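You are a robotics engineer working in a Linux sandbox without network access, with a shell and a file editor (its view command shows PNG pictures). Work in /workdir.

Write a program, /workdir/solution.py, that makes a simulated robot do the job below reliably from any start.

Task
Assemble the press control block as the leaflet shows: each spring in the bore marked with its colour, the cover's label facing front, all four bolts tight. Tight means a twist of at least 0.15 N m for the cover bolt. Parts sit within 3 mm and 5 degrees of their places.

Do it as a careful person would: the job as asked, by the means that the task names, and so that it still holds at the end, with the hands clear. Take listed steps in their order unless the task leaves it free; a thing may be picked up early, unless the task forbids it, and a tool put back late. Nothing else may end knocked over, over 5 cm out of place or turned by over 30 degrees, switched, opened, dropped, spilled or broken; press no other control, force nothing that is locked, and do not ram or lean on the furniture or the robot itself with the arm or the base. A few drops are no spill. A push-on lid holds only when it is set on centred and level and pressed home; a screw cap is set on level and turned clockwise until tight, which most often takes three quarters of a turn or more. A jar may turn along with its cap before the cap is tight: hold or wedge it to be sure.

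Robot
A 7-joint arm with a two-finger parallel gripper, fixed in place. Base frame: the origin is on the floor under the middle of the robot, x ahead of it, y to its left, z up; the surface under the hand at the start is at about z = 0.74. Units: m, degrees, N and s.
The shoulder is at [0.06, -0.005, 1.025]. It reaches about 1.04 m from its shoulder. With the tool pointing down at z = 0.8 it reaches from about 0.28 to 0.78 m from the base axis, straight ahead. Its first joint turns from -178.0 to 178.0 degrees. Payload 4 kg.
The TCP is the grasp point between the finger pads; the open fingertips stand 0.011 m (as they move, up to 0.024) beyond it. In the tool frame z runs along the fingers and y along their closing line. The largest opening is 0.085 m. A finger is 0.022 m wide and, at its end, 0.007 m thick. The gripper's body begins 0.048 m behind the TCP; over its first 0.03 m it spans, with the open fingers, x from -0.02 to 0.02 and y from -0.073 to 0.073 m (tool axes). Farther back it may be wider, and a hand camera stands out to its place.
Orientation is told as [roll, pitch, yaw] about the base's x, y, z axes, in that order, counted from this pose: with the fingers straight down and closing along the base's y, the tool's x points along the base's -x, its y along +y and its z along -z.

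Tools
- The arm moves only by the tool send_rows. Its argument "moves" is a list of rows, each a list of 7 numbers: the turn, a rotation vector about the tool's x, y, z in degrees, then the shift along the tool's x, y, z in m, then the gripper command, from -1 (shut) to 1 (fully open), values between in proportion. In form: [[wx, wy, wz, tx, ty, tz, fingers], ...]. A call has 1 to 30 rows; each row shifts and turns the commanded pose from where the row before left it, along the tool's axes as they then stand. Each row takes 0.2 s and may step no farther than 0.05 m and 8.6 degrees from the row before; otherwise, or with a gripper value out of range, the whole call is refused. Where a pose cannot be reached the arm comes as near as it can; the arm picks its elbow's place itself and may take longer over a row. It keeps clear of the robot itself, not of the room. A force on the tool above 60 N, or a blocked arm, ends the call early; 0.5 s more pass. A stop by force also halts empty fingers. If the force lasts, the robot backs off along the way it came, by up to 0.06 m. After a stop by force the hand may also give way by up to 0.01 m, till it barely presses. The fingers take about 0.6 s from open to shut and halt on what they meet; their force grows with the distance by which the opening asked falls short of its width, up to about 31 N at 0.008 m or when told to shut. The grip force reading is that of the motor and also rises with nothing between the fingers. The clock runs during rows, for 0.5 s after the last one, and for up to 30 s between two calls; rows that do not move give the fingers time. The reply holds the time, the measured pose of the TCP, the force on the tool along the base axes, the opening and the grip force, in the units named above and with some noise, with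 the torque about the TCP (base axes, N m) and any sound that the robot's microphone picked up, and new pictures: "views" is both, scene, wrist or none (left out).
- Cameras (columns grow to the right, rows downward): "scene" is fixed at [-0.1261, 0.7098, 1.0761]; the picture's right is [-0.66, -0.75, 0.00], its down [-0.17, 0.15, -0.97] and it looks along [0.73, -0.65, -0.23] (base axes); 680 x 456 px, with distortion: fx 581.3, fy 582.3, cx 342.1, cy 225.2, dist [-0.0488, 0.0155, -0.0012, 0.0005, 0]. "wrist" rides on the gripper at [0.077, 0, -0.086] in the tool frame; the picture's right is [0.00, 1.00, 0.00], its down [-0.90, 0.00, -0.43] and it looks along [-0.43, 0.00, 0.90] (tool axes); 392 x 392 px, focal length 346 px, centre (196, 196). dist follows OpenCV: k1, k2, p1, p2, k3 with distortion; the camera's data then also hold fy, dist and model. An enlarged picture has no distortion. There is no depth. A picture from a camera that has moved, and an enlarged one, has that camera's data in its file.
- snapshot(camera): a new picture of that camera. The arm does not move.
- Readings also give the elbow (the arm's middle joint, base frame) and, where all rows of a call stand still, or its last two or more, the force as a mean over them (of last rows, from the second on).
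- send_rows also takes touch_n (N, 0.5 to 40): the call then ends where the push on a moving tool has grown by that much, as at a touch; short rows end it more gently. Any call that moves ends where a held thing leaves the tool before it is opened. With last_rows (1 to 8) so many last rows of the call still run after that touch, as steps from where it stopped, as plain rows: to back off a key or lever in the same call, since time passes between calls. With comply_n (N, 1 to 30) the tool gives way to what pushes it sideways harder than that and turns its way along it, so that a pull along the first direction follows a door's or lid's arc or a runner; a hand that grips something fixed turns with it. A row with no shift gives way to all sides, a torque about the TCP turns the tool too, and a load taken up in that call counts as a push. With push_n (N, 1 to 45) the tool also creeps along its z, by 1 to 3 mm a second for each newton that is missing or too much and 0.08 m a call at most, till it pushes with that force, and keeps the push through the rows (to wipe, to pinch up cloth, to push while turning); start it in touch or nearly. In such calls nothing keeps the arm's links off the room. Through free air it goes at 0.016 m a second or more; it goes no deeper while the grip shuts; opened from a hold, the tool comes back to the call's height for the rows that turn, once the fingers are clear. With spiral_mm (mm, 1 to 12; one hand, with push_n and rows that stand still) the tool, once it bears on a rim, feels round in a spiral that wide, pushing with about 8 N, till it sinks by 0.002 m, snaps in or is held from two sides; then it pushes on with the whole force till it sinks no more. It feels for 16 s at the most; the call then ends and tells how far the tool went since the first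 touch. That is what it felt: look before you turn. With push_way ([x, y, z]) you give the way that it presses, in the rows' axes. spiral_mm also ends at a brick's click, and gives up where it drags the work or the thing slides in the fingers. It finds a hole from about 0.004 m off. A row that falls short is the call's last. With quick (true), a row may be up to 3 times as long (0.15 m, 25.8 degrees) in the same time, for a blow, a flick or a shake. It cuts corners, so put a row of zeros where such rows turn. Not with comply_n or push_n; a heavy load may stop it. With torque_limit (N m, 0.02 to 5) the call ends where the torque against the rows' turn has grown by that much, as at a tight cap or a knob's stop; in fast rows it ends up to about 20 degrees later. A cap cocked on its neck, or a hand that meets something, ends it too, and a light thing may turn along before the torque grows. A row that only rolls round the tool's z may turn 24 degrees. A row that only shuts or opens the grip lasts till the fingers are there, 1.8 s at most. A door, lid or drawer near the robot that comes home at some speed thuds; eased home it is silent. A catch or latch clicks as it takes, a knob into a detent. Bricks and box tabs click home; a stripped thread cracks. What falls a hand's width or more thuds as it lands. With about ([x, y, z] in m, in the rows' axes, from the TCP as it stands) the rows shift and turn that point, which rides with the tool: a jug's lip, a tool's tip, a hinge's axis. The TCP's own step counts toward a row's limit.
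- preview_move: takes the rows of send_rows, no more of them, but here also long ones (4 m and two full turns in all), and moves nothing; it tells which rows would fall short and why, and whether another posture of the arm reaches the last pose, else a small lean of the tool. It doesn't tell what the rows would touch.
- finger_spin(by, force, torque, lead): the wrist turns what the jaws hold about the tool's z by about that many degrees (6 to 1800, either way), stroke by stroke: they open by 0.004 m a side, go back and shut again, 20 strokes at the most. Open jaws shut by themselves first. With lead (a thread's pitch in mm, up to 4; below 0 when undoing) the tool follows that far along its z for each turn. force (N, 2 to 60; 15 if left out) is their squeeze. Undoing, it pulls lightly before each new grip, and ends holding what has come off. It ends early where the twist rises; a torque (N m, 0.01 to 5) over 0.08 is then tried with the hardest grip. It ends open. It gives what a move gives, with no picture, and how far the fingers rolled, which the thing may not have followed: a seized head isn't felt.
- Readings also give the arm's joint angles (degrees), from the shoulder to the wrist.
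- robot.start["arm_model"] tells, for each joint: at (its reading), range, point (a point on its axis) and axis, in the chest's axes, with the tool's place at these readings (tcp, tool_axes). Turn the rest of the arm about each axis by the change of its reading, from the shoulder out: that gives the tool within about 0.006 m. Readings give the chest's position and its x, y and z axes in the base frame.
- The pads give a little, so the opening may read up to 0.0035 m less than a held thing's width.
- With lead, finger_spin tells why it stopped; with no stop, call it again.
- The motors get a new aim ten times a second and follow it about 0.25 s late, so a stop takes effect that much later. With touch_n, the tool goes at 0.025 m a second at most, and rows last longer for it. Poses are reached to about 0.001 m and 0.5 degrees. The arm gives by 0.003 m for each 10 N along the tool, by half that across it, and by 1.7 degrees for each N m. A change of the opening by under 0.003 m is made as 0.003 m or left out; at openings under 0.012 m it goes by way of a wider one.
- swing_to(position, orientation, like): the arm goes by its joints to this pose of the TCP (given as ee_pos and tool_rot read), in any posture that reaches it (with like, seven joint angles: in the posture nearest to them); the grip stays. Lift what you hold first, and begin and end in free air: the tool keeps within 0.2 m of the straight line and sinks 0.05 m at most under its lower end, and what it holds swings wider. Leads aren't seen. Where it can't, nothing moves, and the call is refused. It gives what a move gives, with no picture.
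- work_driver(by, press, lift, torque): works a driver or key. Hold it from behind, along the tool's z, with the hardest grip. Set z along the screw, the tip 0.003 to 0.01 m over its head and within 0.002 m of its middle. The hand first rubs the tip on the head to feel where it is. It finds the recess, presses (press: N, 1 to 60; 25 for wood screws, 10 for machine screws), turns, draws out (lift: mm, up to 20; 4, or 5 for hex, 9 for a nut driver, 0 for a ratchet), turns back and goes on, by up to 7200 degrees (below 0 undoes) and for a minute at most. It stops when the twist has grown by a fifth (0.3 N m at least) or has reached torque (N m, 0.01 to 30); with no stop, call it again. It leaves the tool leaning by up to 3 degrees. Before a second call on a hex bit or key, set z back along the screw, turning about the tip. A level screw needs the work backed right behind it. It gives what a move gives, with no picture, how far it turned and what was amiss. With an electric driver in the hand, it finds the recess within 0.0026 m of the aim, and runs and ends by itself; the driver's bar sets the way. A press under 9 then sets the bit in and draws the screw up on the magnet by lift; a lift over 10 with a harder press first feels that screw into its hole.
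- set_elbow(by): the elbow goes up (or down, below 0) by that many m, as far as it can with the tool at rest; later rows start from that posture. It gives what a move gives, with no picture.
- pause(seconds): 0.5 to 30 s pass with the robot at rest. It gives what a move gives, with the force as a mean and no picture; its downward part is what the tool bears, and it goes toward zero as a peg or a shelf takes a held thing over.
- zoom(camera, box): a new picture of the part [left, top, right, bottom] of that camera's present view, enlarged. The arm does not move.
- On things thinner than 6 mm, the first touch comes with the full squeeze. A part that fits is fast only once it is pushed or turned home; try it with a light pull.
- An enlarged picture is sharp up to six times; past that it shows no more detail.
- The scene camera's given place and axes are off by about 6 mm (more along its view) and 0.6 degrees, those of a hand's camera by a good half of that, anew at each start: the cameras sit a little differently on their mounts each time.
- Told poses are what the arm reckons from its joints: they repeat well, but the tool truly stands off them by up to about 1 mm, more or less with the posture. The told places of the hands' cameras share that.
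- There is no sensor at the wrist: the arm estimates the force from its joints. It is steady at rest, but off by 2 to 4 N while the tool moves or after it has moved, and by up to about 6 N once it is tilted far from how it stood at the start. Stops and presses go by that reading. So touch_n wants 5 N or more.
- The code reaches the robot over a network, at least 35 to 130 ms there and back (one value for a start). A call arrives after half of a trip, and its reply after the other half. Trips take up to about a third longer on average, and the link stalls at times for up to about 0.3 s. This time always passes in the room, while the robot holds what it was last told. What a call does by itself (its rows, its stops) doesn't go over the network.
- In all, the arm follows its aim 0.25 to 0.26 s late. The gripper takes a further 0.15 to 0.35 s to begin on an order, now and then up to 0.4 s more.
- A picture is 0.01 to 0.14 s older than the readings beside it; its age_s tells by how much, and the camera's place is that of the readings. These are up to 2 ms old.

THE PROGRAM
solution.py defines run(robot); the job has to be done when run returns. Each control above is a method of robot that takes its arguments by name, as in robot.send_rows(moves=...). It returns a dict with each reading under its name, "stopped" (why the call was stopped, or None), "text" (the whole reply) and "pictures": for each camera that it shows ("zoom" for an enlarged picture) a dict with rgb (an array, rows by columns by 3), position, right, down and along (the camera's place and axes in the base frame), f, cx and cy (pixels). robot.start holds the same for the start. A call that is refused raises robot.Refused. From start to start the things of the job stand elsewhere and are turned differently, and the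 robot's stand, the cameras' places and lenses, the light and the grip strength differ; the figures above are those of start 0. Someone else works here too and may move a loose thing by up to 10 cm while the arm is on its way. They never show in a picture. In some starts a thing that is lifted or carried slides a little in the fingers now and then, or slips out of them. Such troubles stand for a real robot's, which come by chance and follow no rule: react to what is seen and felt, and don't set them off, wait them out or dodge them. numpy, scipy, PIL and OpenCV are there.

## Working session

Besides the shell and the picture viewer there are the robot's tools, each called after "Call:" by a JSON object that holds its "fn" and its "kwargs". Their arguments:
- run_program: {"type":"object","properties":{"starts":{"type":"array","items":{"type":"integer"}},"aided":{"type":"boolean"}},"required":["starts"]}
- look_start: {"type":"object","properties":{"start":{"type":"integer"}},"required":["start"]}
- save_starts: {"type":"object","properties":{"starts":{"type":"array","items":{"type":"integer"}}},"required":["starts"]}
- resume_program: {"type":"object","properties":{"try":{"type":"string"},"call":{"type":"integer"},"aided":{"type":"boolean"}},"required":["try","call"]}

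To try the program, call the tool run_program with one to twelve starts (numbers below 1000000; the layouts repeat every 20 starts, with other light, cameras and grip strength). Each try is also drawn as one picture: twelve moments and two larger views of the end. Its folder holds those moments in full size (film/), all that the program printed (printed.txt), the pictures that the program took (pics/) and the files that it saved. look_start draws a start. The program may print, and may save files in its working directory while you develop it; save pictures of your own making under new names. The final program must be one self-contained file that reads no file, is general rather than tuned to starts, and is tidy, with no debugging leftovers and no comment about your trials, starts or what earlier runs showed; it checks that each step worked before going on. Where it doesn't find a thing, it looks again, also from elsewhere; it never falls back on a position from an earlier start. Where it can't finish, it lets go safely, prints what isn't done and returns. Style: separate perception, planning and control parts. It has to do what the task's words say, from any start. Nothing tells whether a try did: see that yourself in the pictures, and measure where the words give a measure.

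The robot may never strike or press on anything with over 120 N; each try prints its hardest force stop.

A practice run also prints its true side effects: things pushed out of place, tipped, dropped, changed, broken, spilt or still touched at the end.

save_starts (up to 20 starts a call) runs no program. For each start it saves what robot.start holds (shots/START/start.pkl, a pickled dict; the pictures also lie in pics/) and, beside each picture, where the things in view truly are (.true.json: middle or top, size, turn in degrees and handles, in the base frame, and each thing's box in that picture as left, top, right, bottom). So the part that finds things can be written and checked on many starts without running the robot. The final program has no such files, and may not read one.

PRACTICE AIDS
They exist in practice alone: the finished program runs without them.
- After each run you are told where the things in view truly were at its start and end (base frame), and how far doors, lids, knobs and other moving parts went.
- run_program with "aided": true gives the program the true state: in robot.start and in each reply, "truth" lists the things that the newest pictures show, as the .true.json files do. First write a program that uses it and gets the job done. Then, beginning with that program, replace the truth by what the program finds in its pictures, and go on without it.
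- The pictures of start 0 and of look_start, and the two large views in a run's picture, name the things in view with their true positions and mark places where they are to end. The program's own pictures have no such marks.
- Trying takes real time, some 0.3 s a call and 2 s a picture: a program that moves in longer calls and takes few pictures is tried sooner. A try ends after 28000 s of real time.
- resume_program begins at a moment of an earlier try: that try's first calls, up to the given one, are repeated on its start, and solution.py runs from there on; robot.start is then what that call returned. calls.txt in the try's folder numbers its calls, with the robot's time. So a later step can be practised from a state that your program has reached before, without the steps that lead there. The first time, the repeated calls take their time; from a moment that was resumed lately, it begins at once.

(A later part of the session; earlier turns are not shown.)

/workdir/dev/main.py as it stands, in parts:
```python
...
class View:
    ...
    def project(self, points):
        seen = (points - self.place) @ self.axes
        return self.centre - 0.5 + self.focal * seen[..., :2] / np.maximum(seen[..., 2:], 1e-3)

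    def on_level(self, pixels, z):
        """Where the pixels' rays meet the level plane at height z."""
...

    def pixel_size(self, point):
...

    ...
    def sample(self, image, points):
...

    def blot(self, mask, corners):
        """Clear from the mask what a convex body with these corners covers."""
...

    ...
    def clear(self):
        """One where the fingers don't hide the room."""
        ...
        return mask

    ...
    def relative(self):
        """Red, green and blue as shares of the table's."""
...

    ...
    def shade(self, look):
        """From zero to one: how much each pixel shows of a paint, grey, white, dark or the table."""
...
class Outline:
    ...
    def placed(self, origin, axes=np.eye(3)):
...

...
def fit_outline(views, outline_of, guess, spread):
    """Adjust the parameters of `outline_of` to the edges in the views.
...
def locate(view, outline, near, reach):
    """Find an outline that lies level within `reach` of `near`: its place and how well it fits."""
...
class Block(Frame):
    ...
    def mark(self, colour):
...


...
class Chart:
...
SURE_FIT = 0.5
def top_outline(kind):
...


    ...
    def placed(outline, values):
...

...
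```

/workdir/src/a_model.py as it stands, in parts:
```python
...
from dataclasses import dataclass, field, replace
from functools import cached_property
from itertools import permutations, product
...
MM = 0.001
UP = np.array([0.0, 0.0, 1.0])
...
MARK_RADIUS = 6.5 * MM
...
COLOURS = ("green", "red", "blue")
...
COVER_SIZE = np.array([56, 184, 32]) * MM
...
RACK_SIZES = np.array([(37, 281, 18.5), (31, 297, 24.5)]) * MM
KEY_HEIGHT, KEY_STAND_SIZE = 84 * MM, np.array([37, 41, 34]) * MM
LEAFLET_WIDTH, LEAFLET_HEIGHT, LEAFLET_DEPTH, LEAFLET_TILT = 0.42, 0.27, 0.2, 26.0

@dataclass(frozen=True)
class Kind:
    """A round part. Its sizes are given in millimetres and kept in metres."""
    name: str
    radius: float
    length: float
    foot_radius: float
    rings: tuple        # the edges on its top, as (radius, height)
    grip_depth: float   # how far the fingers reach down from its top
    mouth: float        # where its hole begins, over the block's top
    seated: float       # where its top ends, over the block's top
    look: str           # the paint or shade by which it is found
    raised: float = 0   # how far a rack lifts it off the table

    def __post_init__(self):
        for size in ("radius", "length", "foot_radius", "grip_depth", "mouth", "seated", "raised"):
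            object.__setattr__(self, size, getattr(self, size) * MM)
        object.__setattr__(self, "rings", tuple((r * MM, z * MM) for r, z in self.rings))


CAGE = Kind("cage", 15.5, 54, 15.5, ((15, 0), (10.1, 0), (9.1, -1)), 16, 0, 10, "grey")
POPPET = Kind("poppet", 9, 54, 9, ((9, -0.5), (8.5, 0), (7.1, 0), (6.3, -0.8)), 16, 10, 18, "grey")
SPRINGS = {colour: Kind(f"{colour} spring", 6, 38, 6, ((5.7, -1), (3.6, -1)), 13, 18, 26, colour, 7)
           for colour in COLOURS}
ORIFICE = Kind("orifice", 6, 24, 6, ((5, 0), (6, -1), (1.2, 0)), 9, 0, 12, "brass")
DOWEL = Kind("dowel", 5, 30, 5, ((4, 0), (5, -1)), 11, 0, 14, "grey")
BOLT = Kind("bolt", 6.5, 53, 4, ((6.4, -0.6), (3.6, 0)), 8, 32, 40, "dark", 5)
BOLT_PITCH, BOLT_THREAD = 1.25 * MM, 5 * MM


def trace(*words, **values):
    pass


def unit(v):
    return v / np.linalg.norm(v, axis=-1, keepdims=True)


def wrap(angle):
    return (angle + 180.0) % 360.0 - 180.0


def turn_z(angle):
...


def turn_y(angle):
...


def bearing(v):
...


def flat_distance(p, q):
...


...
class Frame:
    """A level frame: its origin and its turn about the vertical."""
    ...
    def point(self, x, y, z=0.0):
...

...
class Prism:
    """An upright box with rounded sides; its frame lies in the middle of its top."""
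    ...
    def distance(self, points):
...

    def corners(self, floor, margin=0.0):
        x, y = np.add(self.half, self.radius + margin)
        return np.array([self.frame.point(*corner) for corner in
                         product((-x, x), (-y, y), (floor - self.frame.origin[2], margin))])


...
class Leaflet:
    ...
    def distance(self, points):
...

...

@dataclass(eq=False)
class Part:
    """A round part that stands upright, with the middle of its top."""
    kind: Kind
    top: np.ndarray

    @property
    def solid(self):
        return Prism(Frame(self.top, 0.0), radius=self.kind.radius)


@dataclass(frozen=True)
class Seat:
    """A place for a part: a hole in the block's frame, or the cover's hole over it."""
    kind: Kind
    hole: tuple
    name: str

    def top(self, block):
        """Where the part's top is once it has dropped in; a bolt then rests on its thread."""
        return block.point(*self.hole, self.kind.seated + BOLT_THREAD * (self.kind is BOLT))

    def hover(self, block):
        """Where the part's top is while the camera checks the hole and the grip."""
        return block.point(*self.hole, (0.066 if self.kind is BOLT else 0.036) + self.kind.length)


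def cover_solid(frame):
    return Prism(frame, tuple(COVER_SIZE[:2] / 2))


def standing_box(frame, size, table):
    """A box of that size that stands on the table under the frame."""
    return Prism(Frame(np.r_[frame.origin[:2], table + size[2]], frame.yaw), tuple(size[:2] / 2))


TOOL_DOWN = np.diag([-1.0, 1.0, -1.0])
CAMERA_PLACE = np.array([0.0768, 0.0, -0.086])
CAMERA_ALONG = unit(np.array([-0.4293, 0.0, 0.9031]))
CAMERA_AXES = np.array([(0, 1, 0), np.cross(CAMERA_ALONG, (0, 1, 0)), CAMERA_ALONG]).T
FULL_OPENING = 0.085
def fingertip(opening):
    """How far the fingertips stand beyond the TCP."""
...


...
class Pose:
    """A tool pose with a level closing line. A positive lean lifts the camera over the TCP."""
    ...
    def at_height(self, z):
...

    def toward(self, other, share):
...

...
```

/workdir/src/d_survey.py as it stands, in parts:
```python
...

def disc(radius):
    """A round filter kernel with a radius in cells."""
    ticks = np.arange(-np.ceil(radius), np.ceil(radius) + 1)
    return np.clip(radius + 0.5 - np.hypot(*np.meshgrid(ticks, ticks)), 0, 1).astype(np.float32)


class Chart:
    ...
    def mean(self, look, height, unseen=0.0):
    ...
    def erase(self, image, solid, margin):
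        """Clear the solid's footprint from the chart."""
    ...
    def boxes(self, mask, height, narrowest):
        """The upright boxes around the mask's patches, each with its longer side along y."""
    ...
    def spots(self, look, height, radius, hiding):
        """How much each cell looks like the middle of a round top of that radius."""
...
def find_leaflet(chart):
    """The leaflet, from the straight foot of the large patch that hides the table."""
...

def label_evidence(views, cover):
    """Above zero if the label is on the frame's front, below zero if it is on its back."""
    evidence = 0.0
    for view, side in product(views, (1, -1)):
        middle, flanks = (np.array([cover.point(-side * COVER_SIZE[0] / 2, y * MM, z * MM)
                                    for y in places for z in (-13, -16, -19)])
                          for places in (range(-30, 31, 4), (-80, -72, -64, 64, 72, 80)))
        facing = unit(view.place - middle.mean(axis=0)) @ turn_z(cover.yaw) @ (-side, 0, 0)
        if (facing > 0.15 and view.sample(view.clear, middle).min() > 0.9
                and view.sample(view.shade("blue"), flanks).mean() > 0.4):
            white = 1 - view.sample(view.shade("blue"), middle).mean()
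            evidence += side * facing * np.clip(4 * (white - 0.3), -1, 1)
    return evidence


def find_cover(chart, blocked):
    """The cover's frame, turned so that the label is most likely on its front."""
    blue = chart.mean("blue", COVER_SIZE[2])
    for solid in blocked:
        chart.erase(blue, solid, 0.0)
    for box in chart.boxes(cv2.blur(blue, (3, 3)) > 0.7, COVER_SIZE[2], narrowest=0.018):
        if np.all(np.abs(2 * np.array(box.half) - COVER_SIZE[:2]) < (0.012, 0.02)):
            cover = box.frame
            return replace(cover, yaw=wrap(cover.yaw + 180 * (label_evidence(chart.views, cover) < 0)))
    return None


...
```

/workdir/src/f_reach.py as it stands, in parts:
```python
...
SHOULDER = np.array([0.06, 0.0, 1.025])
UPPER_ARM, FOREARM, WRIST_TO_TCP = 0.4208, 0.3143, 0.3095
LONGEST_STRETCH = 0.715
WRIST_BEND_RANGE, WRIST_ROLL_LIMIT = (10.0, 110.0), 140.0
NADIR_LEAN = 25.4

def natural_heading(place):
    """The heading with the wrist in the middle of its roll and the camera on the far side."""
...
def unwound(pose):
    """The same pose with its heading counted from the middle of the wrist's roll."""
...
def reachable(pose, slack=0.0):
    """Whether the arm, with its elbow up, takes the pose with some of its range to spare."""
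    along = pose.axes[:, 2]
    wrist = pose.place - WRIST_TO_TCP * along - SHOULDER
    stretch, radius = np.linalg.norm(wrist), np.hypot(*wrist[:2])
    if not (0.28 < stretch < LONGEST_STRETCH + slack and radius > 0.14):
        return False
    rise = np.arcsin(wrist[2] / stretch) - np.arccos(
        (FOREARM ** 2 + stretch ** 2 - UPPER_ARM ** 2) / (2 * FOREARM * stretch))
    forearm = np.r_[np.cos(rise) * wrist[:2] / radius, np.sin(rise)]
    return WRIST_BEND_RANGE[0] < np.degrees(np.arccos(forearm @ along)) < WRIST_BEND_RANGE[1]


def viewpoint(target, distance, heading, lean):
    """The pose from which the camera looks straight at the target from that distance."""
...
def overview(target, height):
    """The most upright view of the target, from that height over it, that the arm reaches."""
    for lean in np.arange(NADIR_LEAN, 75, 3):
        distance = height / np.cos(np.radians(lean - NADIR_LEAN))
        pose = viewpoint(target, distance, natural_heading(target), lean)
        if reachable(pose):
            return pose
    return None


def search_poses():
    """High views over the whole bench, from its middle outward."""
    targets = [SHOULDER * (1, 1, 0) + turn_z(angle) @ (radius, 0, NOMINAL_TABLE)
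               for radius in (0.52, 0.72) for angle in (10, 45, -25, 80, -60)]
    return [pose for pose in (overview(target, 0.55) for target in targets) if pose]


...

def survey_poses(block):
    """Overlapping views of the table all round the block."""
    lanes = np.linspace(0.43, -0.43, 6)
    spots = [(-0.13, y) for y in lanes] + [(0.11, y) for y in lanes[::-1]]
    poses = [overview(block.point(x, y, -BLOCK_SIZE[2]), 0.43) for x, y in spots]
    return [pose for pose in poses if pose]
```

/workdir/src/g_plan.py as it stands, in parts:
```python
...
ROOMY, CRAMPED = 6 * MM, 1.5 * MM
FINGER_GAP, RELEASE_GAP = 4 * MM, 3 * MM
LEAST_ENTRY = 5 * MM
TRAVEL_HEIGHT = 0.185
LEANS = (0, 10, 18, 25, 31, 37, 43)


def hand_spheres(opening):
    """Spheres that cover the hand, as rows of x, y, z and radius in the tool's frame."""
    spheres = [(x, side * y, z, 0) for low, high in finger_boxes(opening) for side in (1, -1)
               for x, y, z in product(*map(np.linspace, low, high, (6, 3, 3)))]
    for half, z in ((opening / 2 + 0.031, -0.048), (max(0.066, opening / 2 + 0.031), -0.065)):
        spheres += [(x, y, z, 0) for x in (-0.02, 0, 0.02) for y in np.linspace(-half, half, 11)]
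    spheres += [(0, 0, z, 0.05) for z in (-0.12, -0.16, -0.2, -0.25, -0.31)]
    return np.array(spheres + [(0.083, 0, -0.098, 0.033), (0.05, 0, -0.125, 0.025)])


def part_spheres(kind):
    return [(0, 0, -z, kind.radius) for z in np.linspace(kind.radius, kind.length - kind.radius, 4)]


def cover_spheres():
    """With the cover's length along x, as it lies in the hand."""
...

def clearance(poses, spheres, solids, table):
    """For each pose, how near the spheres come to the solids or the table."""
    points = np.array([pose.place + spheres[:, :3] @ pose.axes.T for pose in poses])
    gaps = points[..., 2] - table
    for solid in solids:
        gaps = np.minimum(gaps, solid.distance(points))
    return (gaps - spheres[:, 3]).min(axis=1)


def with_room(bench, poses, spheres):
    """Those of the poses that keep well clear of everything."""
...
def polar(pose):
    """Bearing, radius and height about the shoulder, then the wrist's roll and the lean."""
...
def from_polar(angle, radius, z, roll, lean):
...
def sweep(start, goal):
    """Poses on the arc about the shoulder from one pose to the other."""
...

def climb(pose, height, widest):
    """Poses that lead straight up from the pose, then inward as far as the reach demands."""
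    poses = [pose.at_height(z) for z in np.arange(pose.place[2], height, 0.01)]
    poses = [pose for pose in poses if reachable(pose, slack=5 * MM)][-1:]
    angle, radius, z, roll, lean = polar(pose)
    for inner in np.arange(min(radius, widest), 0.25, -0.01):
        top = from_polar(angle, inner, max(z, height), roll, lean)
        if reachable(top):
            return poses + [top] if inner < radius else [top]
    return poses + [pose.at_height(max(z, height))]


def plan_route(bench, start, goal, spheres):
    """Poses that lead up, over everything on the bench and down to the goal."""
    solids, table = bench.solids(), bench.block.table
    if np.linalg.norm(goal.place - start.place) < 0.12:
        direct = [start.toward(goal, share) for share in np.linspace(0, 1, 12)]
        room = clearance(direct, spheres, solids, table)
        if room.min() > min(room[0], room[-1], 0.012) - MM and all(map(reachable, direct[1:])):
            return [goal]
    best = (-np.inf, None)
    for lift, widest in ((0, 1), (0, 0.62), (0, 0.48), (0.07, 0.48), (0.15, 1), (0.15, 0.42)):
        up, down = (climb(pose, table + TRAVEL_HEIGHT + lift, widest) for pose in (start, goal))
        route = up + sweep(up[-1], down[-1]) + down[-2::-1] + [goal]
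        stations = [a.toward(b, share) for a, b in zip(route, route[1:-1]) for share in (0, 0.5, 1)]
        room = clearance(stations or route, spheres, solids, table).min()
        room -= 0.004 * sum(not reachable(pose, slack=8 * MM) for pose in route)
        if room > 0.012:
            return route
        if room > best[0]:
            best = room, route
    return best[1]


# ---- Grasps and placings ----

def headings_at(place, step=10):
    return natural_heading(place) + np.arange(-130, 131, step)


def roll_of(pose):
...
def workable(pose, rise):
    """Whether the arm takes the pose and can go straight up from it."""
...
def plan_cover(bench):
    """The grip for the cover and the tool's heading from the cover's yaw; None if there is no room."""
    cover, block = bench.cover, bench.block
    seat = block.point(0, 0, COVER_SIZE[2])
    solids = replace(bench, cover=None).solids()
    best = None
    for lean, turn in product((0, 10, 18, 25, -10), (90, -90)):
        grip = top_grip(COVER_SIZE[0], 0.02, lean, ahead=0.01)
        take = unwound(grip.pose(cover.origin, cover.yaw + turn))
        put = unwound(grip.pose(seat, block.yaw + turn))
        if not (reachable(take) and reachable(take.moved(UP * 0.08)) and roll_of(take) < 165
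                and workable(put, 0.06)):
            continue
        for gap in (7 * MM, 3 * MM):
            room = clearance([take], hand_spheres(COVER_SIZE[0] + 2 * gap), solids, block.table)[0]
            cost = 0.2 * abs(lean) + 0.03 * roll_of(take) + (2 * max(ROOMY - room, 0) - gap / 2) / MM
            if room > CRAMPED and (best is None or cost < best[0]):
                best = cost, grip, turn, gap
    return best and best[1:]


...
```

View /workdir/dev/t.png

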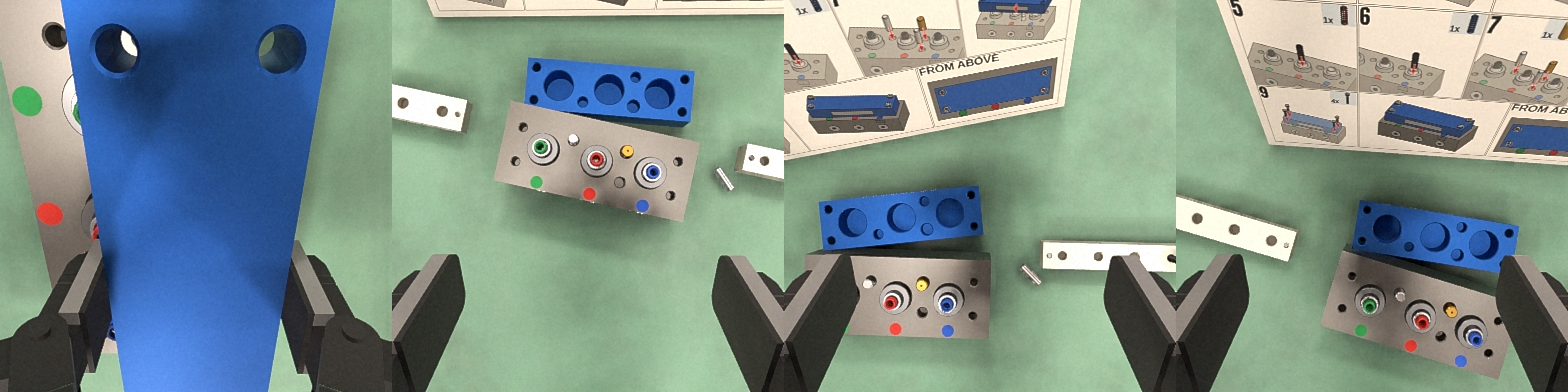

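```bash
cd /workdir; cp -r src dev/src_v1; python3 - <<'E'
import re
def sub(f,a,b,n=1):
    s=open(f).read(); assert a in s,(f,a); open(f,'w').write(s.replace(a,b) if n==0 else s.replace(a,b,n))
A='src/a_model.py'
sub(A,'''        object.__setattr__(self, "rings", tuple((r * MM, z * MM) for r, z in self.rings))
''','''        object.__setattr__(self, "rings", tuple((r * MM, z * MM) for r, z in self.rings))

    @property
    def ends_alike(self):
        return self.name not in ("cage", "poppet", "bolt")

    @property
    def lying_tilt(self):
        """Its angle from upright when it lies on a level top."""
        return 90 - np.degrees(np.arctan2(self.radius - self.foot_radius, self.length - self.grip_depth))

    def radius_at(self, depth):
        return np.where(depth < self.grip_depth, self.radius, self.foot_radius)
''')
s=open(A).read()
a=s.index('@dataclass(eq=False)\nclass Part:'); b=s.index('@dataclass(frozen=True)\nclass Seat:')
s=s[:a]+'''@dataclass(eq=False)
class Part:
    """A round part: the middle of its top, and its axis from its foot to its top."""
    kind: Kind
    top: np.ndarray
    axis: np.ndarray = field(default_factory=UP.copy)

    @property
    def tilt(self):
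        return float(np.degrees(np.arccos(np.clip(self.axis[2], -1, 1))))

    @property
    def middle(self):
        return self.top - self.axis * self.kind.length / 2

    @property
    def lowest(self):
        kind = self.kind
        depths = np.array([0, kind.grip_depth - 1e-6, kind.length])
        return np.min(self.top[2] - depths * self.axis[2] - kind.radius_at(depths) * np.hypot(*self.axis[:2]))

    @property
    def solid(self):
        level, half = np.hypot(*self.axis[:2]), self.kind.length / 2
        rise = half * abs(self.axis[2]) + self.kind.radius * level
        return Prism(Frame(self.middle + UP * rise, bearing(self.axis)), (half * level, 0), self.kind.radius)

    @property
    def spheres(self):
        """Spheres that fill it, as rows of x, y, z and radius."""
        kind = self.kind
        depths = np.linspace(kind.radius, kind.length - kind.foot_radius, 4)
        return np.c_[self.top - np.outer(depths, self.axis), kind.radius_at(depths)]

    def reversed(self):
        return Part(self.kind, self.top - self.axis * self.kind.length, -self.axis)

    def resting(self, level):
        """The same part, raised or lowered until it touches that level."""
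        return replace(self, top=self.top + UP * (level - self.lowest))


'''+s[b:]
open(A,'w').write(s)

D='src/d_survey.py'
s=open(D).read()
a=s.index('@dataclass\nclass Bench'); b=s.index('def disc(')
s=s[:a]+'''@dataclass
class Bench:
    """What stands on the table, and what has been put into the block."""
    block: Block
    leaflet: Leaflet = None
    cover: Frame = None
    racks: list = field(default_factory=list)
    key: list = field(default_factory=list)
    parts: list = field(default_factory=list)
    free: list = field(default_factory=list)
    filled: list = field(default_factory=list)
    covered: bool = False

    @property
    def cover_seat(self):
        return Frame(self.block.point(0, 0, COVER_SIZE[2]), self.block.yaw)

    def bodies(self):
        """The block and the cover."""
        cover = self.cover_seat if self.covered else self.cover
        return [self.block.solid] + ([cover_solid(cover)] if cover else [])

    def solids(self):
        parts = self.parts + [Part(seat.kind, seat.top(self.block)) for seat in self.filled]
        return (self.bodies() + [self.leaflet] * bool(self.leaflet) + self.racks + self.key
                + [part.solid for part in parts])

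    def footprints(self):
        """What covers the table widely: the block, the cover, the leaflet and all behind it."""
        return self.bodies() + ([self.leaflet.footprint] if self.leaflet else [])

    def levels(self, kind, place):
        """The heights on which a part may rest at that place."""
        table = self.block.table
        levels = [table] + [solid.frame.origin[2] for solid in self.bodies() + self.racks
                            if solid.beside(place) < 0.01]
        in_rack = kind.raised and any(rack.beside(place) < -8 * MM for rack in self.racks)
        return levels + [table + kind.raised] * bool(in_rack)

    def lookalikes(self, kind, level):
        """The known things that could be taken for a part of this kind which rests at that level."""
        return [solid for solid in self.solids()
                if not (kind.look != "grey" and any(solid is rack for rack in self.racks))
                and not (isinstance(solid, Prism) and solid.half[1] > 0.05
                         and kind.look != "grey" and solid.frame.origin[2] < level + MM)]


'''+s[b:]
a=s.index('def find_cover(')
s=s[:a]+'''def find_cover(chart, bench):
    """The cover's frame, turned so that the label is most likely on its front."""
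    blue = chart.mean("blue", COVER_SIZE[2])
    for solid in bench.footprints():
        chart.erase(blue, solid, 0.0)
    for box in chart.boxes(cv2.blur(blue, (3, 3)) > 0.7, COVER_SIZE[2], narrowest=0.018):
        if np.all(np.abs(2 * np.array(box.half) - COVER_SIZE[:2]) < (0.012, 0.02)):
            cover = box.frame
            return replace(cover, yaw=wrap(cover.yaw + 180 * (label_evidence(chart.views, cover) < 0)))
    return None


def find_racks(chart, bench):
    height = RACK_SIZES[:, 2].mean()
    white = chart.mean("white", height)
    for solid in bench.footprints():
        chart.erase(white, solid, 8 * MM)
    white = cv2.morphologyEx(white, cv2.MORPH_CLOSE, np.ones((13, 13), np.uint8))
    racks = []
    for box in chart.boxes(white > 0.6, height, narrowest=0.027):
        if box.half[0] < 0.035 and box.half[1] > 0.1:
            size = min(RACK_SIZES, key=lambda size: abs(size[1] - 2 * box.half[1]))
            if abs(size[1] - 2 * box.half[1]) > 7 * MM:
                size = np.r_[2 * np.array(box.half), RACK_SIZES[:, 2].max()]
            racks.append(standing_box(box.frame, size, chart.table))
    return racks


def find_key(chart, bench):
    """The key's red handle and its stand."""
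    red = chart.mean("red", KEY_HEIGHT - 9 * MM)
    for solid in bench.footprints():
        chart.erase(red, solid, 4 * MM)
    return [solid for handle in chart.boxes(red > 0.7, KEY_HEIGHT, narrowest=0.008)
            if handle.half[1] > 0.022 for solid in
            (replace(handle, radius=MM), standing_box(handle.frame, KEY_STAND_SIZE, chart.table))]


def find_parts(chart, bench):
    """The round parts that stand on the table or in a rack, the likeliest first."""
    tall = [solid for solid in (bench.block.solid, bench.leaflet) if solid]
    scores = {}
    for kind, height, weight in [(CAGE, 54, 1.15), (POPPET, 54, 1.0), (DOWEL, 30, 1.0),
                                 (ORIFICE, 24, 1.4), (BOLT, 58, 1.35),
                                 *((spring, 35, 1.3) for spring in SPRINGS.values())]:
        hiding = tall + bench.racks * (kind.look == "grey")
        scores[kind] = weight * chart.spots(kind.look, height * MM, kind.radius, hiding)
        for solid in bench.footprints() + bench.key + bench.racks * (not kind.raised):
            chart.erase(scores[kind], solid, 0.6 * kind.radius)
    parts = []
    while True:
        kind = max(scores, key=lambda kind: scores[kind].max())
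        _, best, _, cell = cv2.minMaxLoc(scores[kind])
        if best < 0.45:
            return parts
        place = chart.place(cell, kind.length)
        racked = any(rack.beside(place) < -10 * MM for rack in bench.racks)
        part = Part(kind, place + UP * kind.raised * racked)
        real = racked or kind is not BOLT
        for other in scores if real else [kind]:
            chart.erase(scores[other], part.solid, other.radius)
        if real:
            parts.append(part)


def find_free_spots(chart):
    """Places on the table with bare table all round, each with that patch's radius."""
    room = cv2.distanceTransform((chart.bare > 0.6).astype(np.uint8), cv2.DIST_L2, 5) * chart.CELL
    return [(chart.place((x, y), 0), room[y, x]) for x in range(0, chart.size[0], 16)
            for y in range(0, chart.size[1], 16) if room[y, x] > 0.035]


def survey_bench(chart, known):
    """The bench with everything that the chart shows around the block."""
    bench = replace(known, leaflet=find_leaflet(chart) or known.leaflet, cover=None)
    if not bench.covered:
        bench.cover = find_cover(chart, bench)
    racks = find_racks(chart, bench)
    bench.racks = racks if len(racks) >= len(known.racks) else known.racks
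    bench.key = find_key(chart, bench) or known.key
    bench.parts = find_parts(chart, bench)
    bench.free = find_free_spots(chart)
    return bench


'''
a=s.index('def label_evidence('); b=s.index('def find_cover(')
s=s[:a]+'''def label_evidence(views, cover):
    """Above zero if the label is on the frame's front, below zero if it is on its back."""
    evidence = 0.0
    for view, side in product(views, (1, -1)):
        middle, flanks = (np.array([cover.point(-side * COVER_SIZE[0] / 2, y * MM, z * MM)
                                    for y in places for z in (-13, -16, -19)])
                          for places in (range(-30, 31, 4), (-72, -64, -56, 56, 64, 72)))
        facing = unit(view.place - middle.mean(axis=0)) @ turn_z(cover.yaw) @ (-side, 0, 0)
        red = view.relative[..., 0].copy()
        if (facing > 0.15 and view.sample(view.clear, np.vstack([middle, flanks])).mean() > 0.95
                and view.sample(view.shade("blue"), flanks).mean() > 0.4):
            paler = np.log(view.sample(red, middle).mean() / np.median(view.sample(red, flanks)))
            evidence += side * facing * np.clip(2.5 * (paler - 0.6), -1, 1)
    return evidence


'''+s[b:]
open(D,'w').write(s)
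sub(A,'''    def corners(self, floor, margin=0.0):
        half = LEAFLET_WIDTH''','''    @property
    def footprint(self):
        return Prism(replace(self.frame, origin=self.frame.point(LEAFLET_DEPTH, 0)),
                     (LEAFLET_DEPTH, LEAFLET_WIDTH / 2))

    def corners(self, floor, margin=0.0):
        half = LEAFLET_WIDTH''')
E
cat > src/e_stray.py <<'E'
# ---- Parts that have fallen or have been moved ----

NEUTRAL_SHADE = 0.35


def find_leads(chart, bench, kind, most=5):
    """Places that show the kind's look where no known thing accounts for it, the likeliest first."""
    body = bench.bodies()[-1 if bench.covered else 0]
    bases = [(0, None), (RACK_SIZES[:, 2].mean(), bench.racks),
             (body.frame.origin[2] - chart.table, [body])][:1 if kind.look == "grey" else 3]
    scores = {}
    for (base, supports), rise in product(bases, (kind.foot_radius, kind.length)):
        hiding = bench.lookalikes(kind, chart.table + base)
        score = chart.spots(kind.look, base + rise, kind.foot_radius, hiding)
        beside = np.ones_like(score)
        for solid in supports or []:
            chart.erase(beside, solid, 5 * MM)
        for solid in hiding:
            chart.erase(score, solid.footprint if solid is bench.leaflet else solid, MM)
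        for colour in COLOURS:
            chart.erase(score, Prism(Frame(bench.block.mark(colour), 0), radius=MARK_RADIUS), 3 * MM)
        scores[base + rise] = score if supports is None else score * (1 - beside)
    leads = []
    while len(leads) < most:
        height = max(scores, key=lambda height: scores[height].max())
        _, best, _, cell = cv2.minMaxLoc(scores[height])
        if best < 0.2:
            break
        leads.append(chart.place(cell, height))
        trace("lead", kind.name, best=best, at=leads[-1] * 1000)
        for score in scores.values():
            chart.erase(score, Prism(Frame(leads[-1], 0)), 0.025)
    return leads


def silhouette_probes(kind):
    """Points just inside and outside of a part's silhouette, and how much each counts.

    Each row holds the way along the axis, the way across it, the end's bulge, the way past the
    end and the weight.
    """
    half = kind.length / 2
    flanks = [(half - depth, side * (kind.radius_at(depth) + out * MM), 0, 0, weight / 16)
              for depth in np.linspace(2 * MM, kind.length - 2 * MM, 8) for side in (1, -1)
              for out, weight in ((-3.5, 0.25), (-1.3, 0.4), (1.3, -0.4), (3.5, -0.25))]
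    ends = [(end * half, across * radius, end * radius, end * out * MM, weight / 6)
            for end, radius in ((1, kind.radius), (-1, kind.foot_radius)) for across in (-0.4, 0, 0.4)
            for out, weight in ((-1.6, 0.35), (1.3, -0.2), (3.5, -0.15))]
    return np.array(flanks + ends, float)


def silhouette_scores(views, images, probes, racks, middles, axes):
    """For each placing of a part: how much more of its look lies inside its outline than around."""
    along, across, bulge, past, weight = probes.T
    spine = middles[:, None] + along[:, None] * axes[:, None]
    sunk = np.any([rack.distance(spine) < 0 for rack in racks], axis=0)
    total = 0
    for view, image in zip(views, images):
        rays = unit(middles - view.place)
        side = unit(np.cross(axes, rays) + 1e-9)
        ahead = past + bulge * np.abs(np.sum(axes * rays, axis=1, keepdims=True))
        points = spine + across[:, None] * side[:, None] + ahead[..., None] * np.cross(rays, side)[:, None]
        total += np.where(sunk, 0.4 * (weight > 0), view.sample(image, points)) @ weight
    return total / len(views)


def fit_silhouette(views, bench, kind, near):
    """The part, in any attitude, that fits the views best around that place, and its score."""
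    images, table = [], bench.block.table
    for view in views:
        known = view.clear.copy()
        for solid in bench.lookalikes(kind, near[2]):
            view.blot(known, solid.corners(table, MM))
        image = NEUTRAL_SHADE + known * (view.shade(kind.look) - NEUTRAL_SHADE)
        images.append(cv2.GaussianBlur(image, (0, 0), 0.7 * MM / view.pixel_size(near)))
    ticks = np.arange(-0.036, 0.037, 2 * MM)
    grid = near + np.array(list(product(ticks, ticks, ticks)))
    grid = grid[grid[:, 2] > table + 3 * MM]
    filled = np.min([view.sample(image, grid) for view, image in zip(views, images)], axis=0)
    if filled.max() < NEUTRAL_SHADE + 0.05:
        return None, 0.0
    random, probes = np.random.default_rng(0), silhouette_probes(kind)
    middles = random.choice(grid[filled > (NEUTRAL_SHADE + filled.max()) / 2], 6000)
    axes = unit(random.normal(size=middles.shape))
    for spread in 4 * MM * 0.72 ** np.arange(9):
        scores = silhouette_scores(views, images, probes, bench.racks, middles, axes)
        reach = kind.length / 2 * np.abs(axes[:, 2]) + kind.foot_radius * np.hypot(*axes[:, :2].T)
        scores -= 0.05 * np.maximum(table - MM + reach - middles[:, 2], 0) / MM
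        best = np.argsort(-scores)[:40]
        middle, axis, score = middles[best[0]], axes[best[0]], scores[best[0]]
        middles, axes = np.repeat(middles[best], 40, axis=0), np.repeat(axes[best], 40, axis=0)
        middles = middles + random.normal(0, spread, middles.shape)
        axes = unit(axes + random.normal(0, 1.5 * spread / kind.length, axes.shape))
        axes[::4] *= -1
        middles[0], axes[0] = middle, axis
    return Part(kind, middle + axis * kind.length / 2, axis), score


def settled(bench, part):
    """The part as it must rest if it is about upright or flat, and about on a level top."""
    kind = part.kind
    tilt = min((0, kind.lying_tilt, 180), key=lambda tilt: abs(tilt - part.tilt))
    if abs(tilt - part.tilt) > 8:
        return part
    axis = turn_z(bearing(part.axis)) @ turn_y(tilt) @ UP
    exact = Part(kind, part.middle + axis * kind.length / 2, axis)
    level = min(bench.levels(kind, part.middle), key=lambda level: abs(level - exact.lowest))
    return exact.resting(level) if abs(level - exact.lowest) < 4 * MM else part


def find_standing(views, bench, kind, near):
    """The part that stands near that place on its foot or on its top, by the rings on its end."""
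    best = SURE_FIT, None
    for level in bench.levels(kind, near):
        rough = views[0].on_level(views[0].project(near), level + kind.length)
        end, _ = locate(views[0], top_outline(kind), rough, 0.014)
        shift, share = fit_outline(views, lambda xy: top_outline(kind).placed(end + (*xy, 0)), (0, 0), (MM, MM))
        trace("standing", kind.name, level=level * 1000, share=share)
        if share > best[0]:
            best = share, Part(kind, end + (*shift, 0))
    return best[1]


def top_end_first(view, part):
    return part


def identify(views, bench, kind, near):
    """The part of this kind that the close views show near that place; None if there is none."""
    if kind.look == "grey" and (part := find_standing(views, bench, kind, near)):
        return part
    part, score = fit_silhouette(views, bench, kind, near)
    trace("silhouette", kind.name, score=score)
    if score < 0.42:
        return None
    if kind.ends_alike and part.tilt > 90:
        part = part.reversed()
    return top_end_first(views[0], settled(bench, part))


E
python3 - <<'E'
def sub(f,a,b,n=1):
    s=open(f).read(); assert a in s,(f,a); open(f,'w').write(s.replace(a,b) if n==0 else s.replace(a,b,n))
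F='/workdir/src/f_reach.py'
sub(F,'''LONGEST_STRETCH = 0.715
''','''LONGEST_STRETCH = 0.715
STEEPEST_UPPER_ARM = 80.0   # nearer to upright, the shoulder may swing round to its stop
''')
sub(F,'''    rise = np.arcsin(wrist[2] / stretch) - np.arccos(
        (FOREARM ** 2 + stretch ** 2 - UPPER_ARM ** 2) / (2 * FOREARM * stretch))
    forearm = np.r_[np.cos(rise) * wrist[:2] / radius, np.sin(rise)]
    return WRIST_BEND_RANGE[0] < np.degrees(np.arccos(forearm @ along)) < WRIST_BEND_RANGE[1]
''','''    rise = np.arcsin(wrist[2] / stretch) + np.arccos(
        (UPPER_ARM ** 2 + stretch ** 2 - FOREARM ** 2) / (2 * UPPER_ARM * stretch))
    elbow = UPPER_ARM * np.r_[np.cos(rise) * wrist[:2] / radius, np.sin(rise)]
    bend = np.degrees(np.arccos(np.clip(unit(wrist - elbow) @ along, -1, 1)))
    return np.degrees(rise) < STEEPEST_UPPER_ARM and WRIST_BEND_RANGE[0] < bend < WRIST_BEND_RANGE[1]
''')
sub(F,'''    for lean in np.arange(NADIR_LEAN, 75, 3):
''','''    for lean in NADIR_LEAN + np.array(sorted(range(-39, 50, 3), key=abs)):
''')
sub(F,'overview(target, 0.55)','overview(target, 0.52)')
sub(F,'''def survey_poses(block):''','''def survey_poses(block):''')
G='/workdir/src/g_plan.py'
s=open(G).read()
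a=s.index('def part_spheres'); b=s.index('def clearance')
s=s[:a]+'''def cover_spheres(cover):
    width, length, height = COVER_SIZE
    return np.array([(*cover.point(x, y, z), 0) for y in np.linspace(-length / 2, length / 2, 13)
                     for x in (-width / 2, 0, width / 2) for z in (0, -height)])


@dataclass
class Grasp:
    """How a thing is taken: the pose, the thing's width and spheres, and the fingers' gap to it."""
    pose: Pose
    width: float
    spheres: np.ndarray
    gap: float = FINGER_GAP
    grip: Grip = None

    @property
    def held_spheres(self):
        """The thing's spheres in the tool's frame."""
        return np.c_[(self.spheres[:, :3] - self.pose.place) @ self.pose.axes, self.spheres[:, 3]]


'''+s[b:]
s=s.replace('TRAVEL_HEIGHT = 0.185\n','TRAVEL_HEIGHT = 0.07    # of the lowest point of hand and load: over every loose part\n')
a=s.index('def climb('); b=s.index('# ---- Grasps and placings')
s=s[:a]+'''def climb(pose, height, widest):
    """Poses that lead straight up from the pose, then in or out as far as the reach demands."""
    poses = [pose.at_height(z) for z in np.arange(pose.place[2], height, 0.01)]
    poses = [pose for pose in poses if reachable(pose, slack=5 * MM)][-1:]
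    angle, radius, z, roll, lean = polar(pose)
    for shift in sorted(np.arange(-50, 30) * 0.01, key=abs):
        top = from_polar(angle, min(radius, widest) + shift, max(z, height), roll, lean)
        if reachable(top):
            return poses + [top] if shift or widest < radius else [top]
    return poses + [pose.at_height(max(z, height))]


def plan_route(bench, start, goal, spheres):
    """Poses that lead up, over everything on the bench and down to the goal."""
    solids, table = bench.solids(), bench.block.table
    ends = clearance([start, goal], spheres, solids, table)
    enough = np.clip(ends.min() - MM, 7 * MM, 0.012)
    if np.linalg.norm(goal.place - start.place) < 0.12:
        direct = [start.toward(goal, share) for share in np.linspace(0, 1, 12)]
        if clearance(direct, spheres, solids, table).min() > enough and all(map(reachable, direct[1:])):
            return [goal]
    hanging = np.array([np.max(spheres[:, 3] - spheres[:, :3] @ pose.axes[2]) for pose in (start, goal)])
    best = (-np.inf, None)
    for lift, widest in ((0, 1), (0.035, 1), (0.07, 1), (0.07, 0.62), (0.07, 0.48), (0.14, 0.48),
                         (0.22, 1), (0.22, 0.42)):
        up, down = (climb(pose, table + TRAVEL_HEIGHT + lift + hang, widest)
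                    for pose, hang in zip((start, goal), hanging))
        across = up + sweep(up[-1], down[-1]) + down[-2::-1]
        stations = [a.toward(b, share) for a, b in zip(across, across[1:]) for share in (0, 0.5, 1)]
        room = clearance(stations, spheres, solids, table).min()
        room -= 0.004 * sum(not reachable(pose, slack=8 * MM) for pose in across)
        route = across[:1] + across + [goal]    # the doubled pose keeps the corner from being cut
        if room > 0.012:
            return route
        if room > best[0]:
            best = room, route
    return best[1]


'''+s[b:]
s=s.replace('ahead=0.01)','ahead=3 * MM)')
s+='''# ---- Standing a fallen part up ----

TURNING_LEANS = (-25, -20, -10, 0, 15, 30, 45, 65, 70)
LEAST_COVER = 6 * MM


def close_views(bench, target):
    """Up to three views of the target from different sides, the steepest first."""
    poses = [viewpoint(target, 0.24, natural_heading(target) + twist, lean)
             for twist in (0, -40, 40, -80, 80) for lean in (NADIR_LEAN, 0, 12, 38, 50, 62)]
    chosen = []
    for pose in sorted(with_room(bench, filter(reachable, poses), hand_spheres(FULL_OPENING)),
                       key=lambda pose: abs(pose.lean - NADIR_LEAN) + 0.05 * roll_of(pose)):
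        ray = pose.axes @ CAMERA_ALONG
        if all(ray @ other.axes @ CAMERA_ALONG < np.cos(np.radians(23)) for other in chosen):
            chosen.append(pose)
    return chosen[:3]


def crosswise_grasps(part):
    """Grasps across the part: each with its cost, its width and the lean for setting the part down.

    The part is set down upright if the hand can turn that far, and lying otherwise.
    """
    kind, width = part.kind, 2 * part.kind.radius
    depths = np.arange(0.5 * MM, kind.length, MM)
    depths = depths[kind.radius_at(depths) == kind.radius]
    azimuths = [bearing(part.axis)] if 3 < part.tilt < 177 else range(0, 360, 30)
    for side, lean, tilt in product((1, -1), TURNING_LEANS, (0, kind.lying_tilt)):
        down = lean + side * (part.tilt - tilt)
        poses = [unwound(Pose(part.middle, azimuth + 90 + 90 * side, lean)) for azimuth in azimuths]
        if not TURNING_LEANS[0] - 1 < down < TURNING_LEANS[-1] + 2:
            continue
        axis = part.axis @ poses[0].axes
        across = np.array([-axis[2], 0, axis[0]]) * np.copysign(1, axis[0])
        for depth, beyond in product(np.arange(0, kind.length + MM, 4 * MM), np.arange(-6, 11, 1.5) * MM):
            top = (0, 0, fingertip(width)) + depth * axis - beyond * across
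            x, _, z = (top - np.outer(depths, axis)).T
            held = depths[(np.abs(x) < 0.0105) & (np.abs(fingertip(width) - 0.014 - z) < 0.013)]
            if len(held) * MM >= LEAST_COVER and min(top[2], top[2] - kind.length * axis[2]) > -0.032:
                cost = (20 * (tilt > 0) + 0.4 * max(16 - len(held), 0) + 0.02 * abs(lean)
                        + 0.08 * abs(held.mean() - kind.length / 2) / MM)
                for pose in poses:
                    yield cost + 0.02 * roll_of(pose), replace(pose, place=part.top - pose.axes @ top), width, down


def endwise_grasps(part):
    """Grasps of a lying part by its two ends, for taking it away from a wall."""
    width = part.kind.length
    if abs(part.tilt - 90) < 12:
        for turn, lean, ahead, beyond in product((90, -90), TURNING_LEANS, range(-8, 9, 4), (2, 3.5, 5, 8, 12)):
            pose = unwound(Pose(part.middle, bearing(part.axis) + turn, lean))
            pose = pose.moved(-pose.axes @ (ahead * MM, 0, fingertip(width) - beyond * MM))
            yield (30 + 0.05 * abs(lean) + 0.3 * abs(ahead) - 0.5 * beyond + 0.02 * roll_of(pose),
                   pose, width, lean)


def carried(part, taken, pose):
    """The part that was taken at one pose, with the tool at another."""
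    turn = pose.axes @ taken.axes.T
    return Part(part.kind, pose.place + turn @ (part.top - taken.place), turn @ part.axis)


def resting_pose(part, taken, spot, heading, lean):
    """The pose at which the part, as it was taken, rests on that spot."""
    pose = Pose(spot, heading, lean)
    moved = carried(part, taken, pose)
    return pose.moved(np.r_[(spot - moved.middle)[:2], spot[2] - moved.lowest])


def plan_setting_down(bench, part, taken, width, lean):
    """The nearest pose with that lean that sets the held part on free table; None if there is none."""
    solids, spheres = bench.solids(), hand_spheres(width + 2 * FINGER_GAP)
    for spot, _ in sorted(bench.free, key=lambda free: flat_distance(free[0], part.top)
                          - 3 * min(free[1], 0.07)):
        if not 0.36 < flat_distance(spot, SHOULDER) < 0.68 or min(
                solid.distance(spot) for solid in solids) < 0.04:
            continue
        poses = [resting_pose(part, taken, spot, natural_heading(spot) + twist, lean)
                 for twist in (0, -25, 25, -50, 50)]
        for pose in poses:
            if workable(pose, 0.06) and clearance([pose], spheres, solids, -np.inf)[0] > 0.012:
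                return pose
    return None


def plan_righting(bench, part):
    """The grasp and the pose of release that stand the part on free table, or bring that nearer."""
    bench = replace(bench, parts=[other for other in bench.parts if other is not part])
    table = bench.block.table
    solids = [solid for solid in bench.solids() if solid.distance(part.top) < 0.4]
    ends = [part, part.reversed()] if part.kind.ends_alike else [part]
    options = [(*grasp, end) for end in ends for grasp in (*crosswise_grasps(end), *endwise_grasps(end))]
    hopeless = set()
    for _, pose, width, lean, end in sorted(options, key=lambda option: option[0]):
        down = resting_pose(end, pose, np.r_[0, 0, table], 0, lean)
        if (round(lean) in hopeless or clearance([pose, down], hand_spheres(width), [], table).min() < MM
                or not workable(pose, 0.05)):
            continue
        for gap in (FINGER_GAP, 2.5 * MM):
            if clearance([pose], hand_spheres(width + 2 * gap), solids, -np.inf)[0] > CRAMPED:
                if down := plan_setting_down(bench, end, pose, width, lean):
                    return Grasp(pose, width, end.spheres, gap), down
                hopeless.add(round(lean))
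                break
    return None


'''
s=s.replace('def hand_spheres(opening):','@lru_cache(maxsize=64)\ndef hand_spheres(opening):')
open(G,'w').write(s)
sub('/workdir/src/a_model.py','from functools import cached_property','from functools import cached_property, lru_cache')
E
```

```text
(no output)
```

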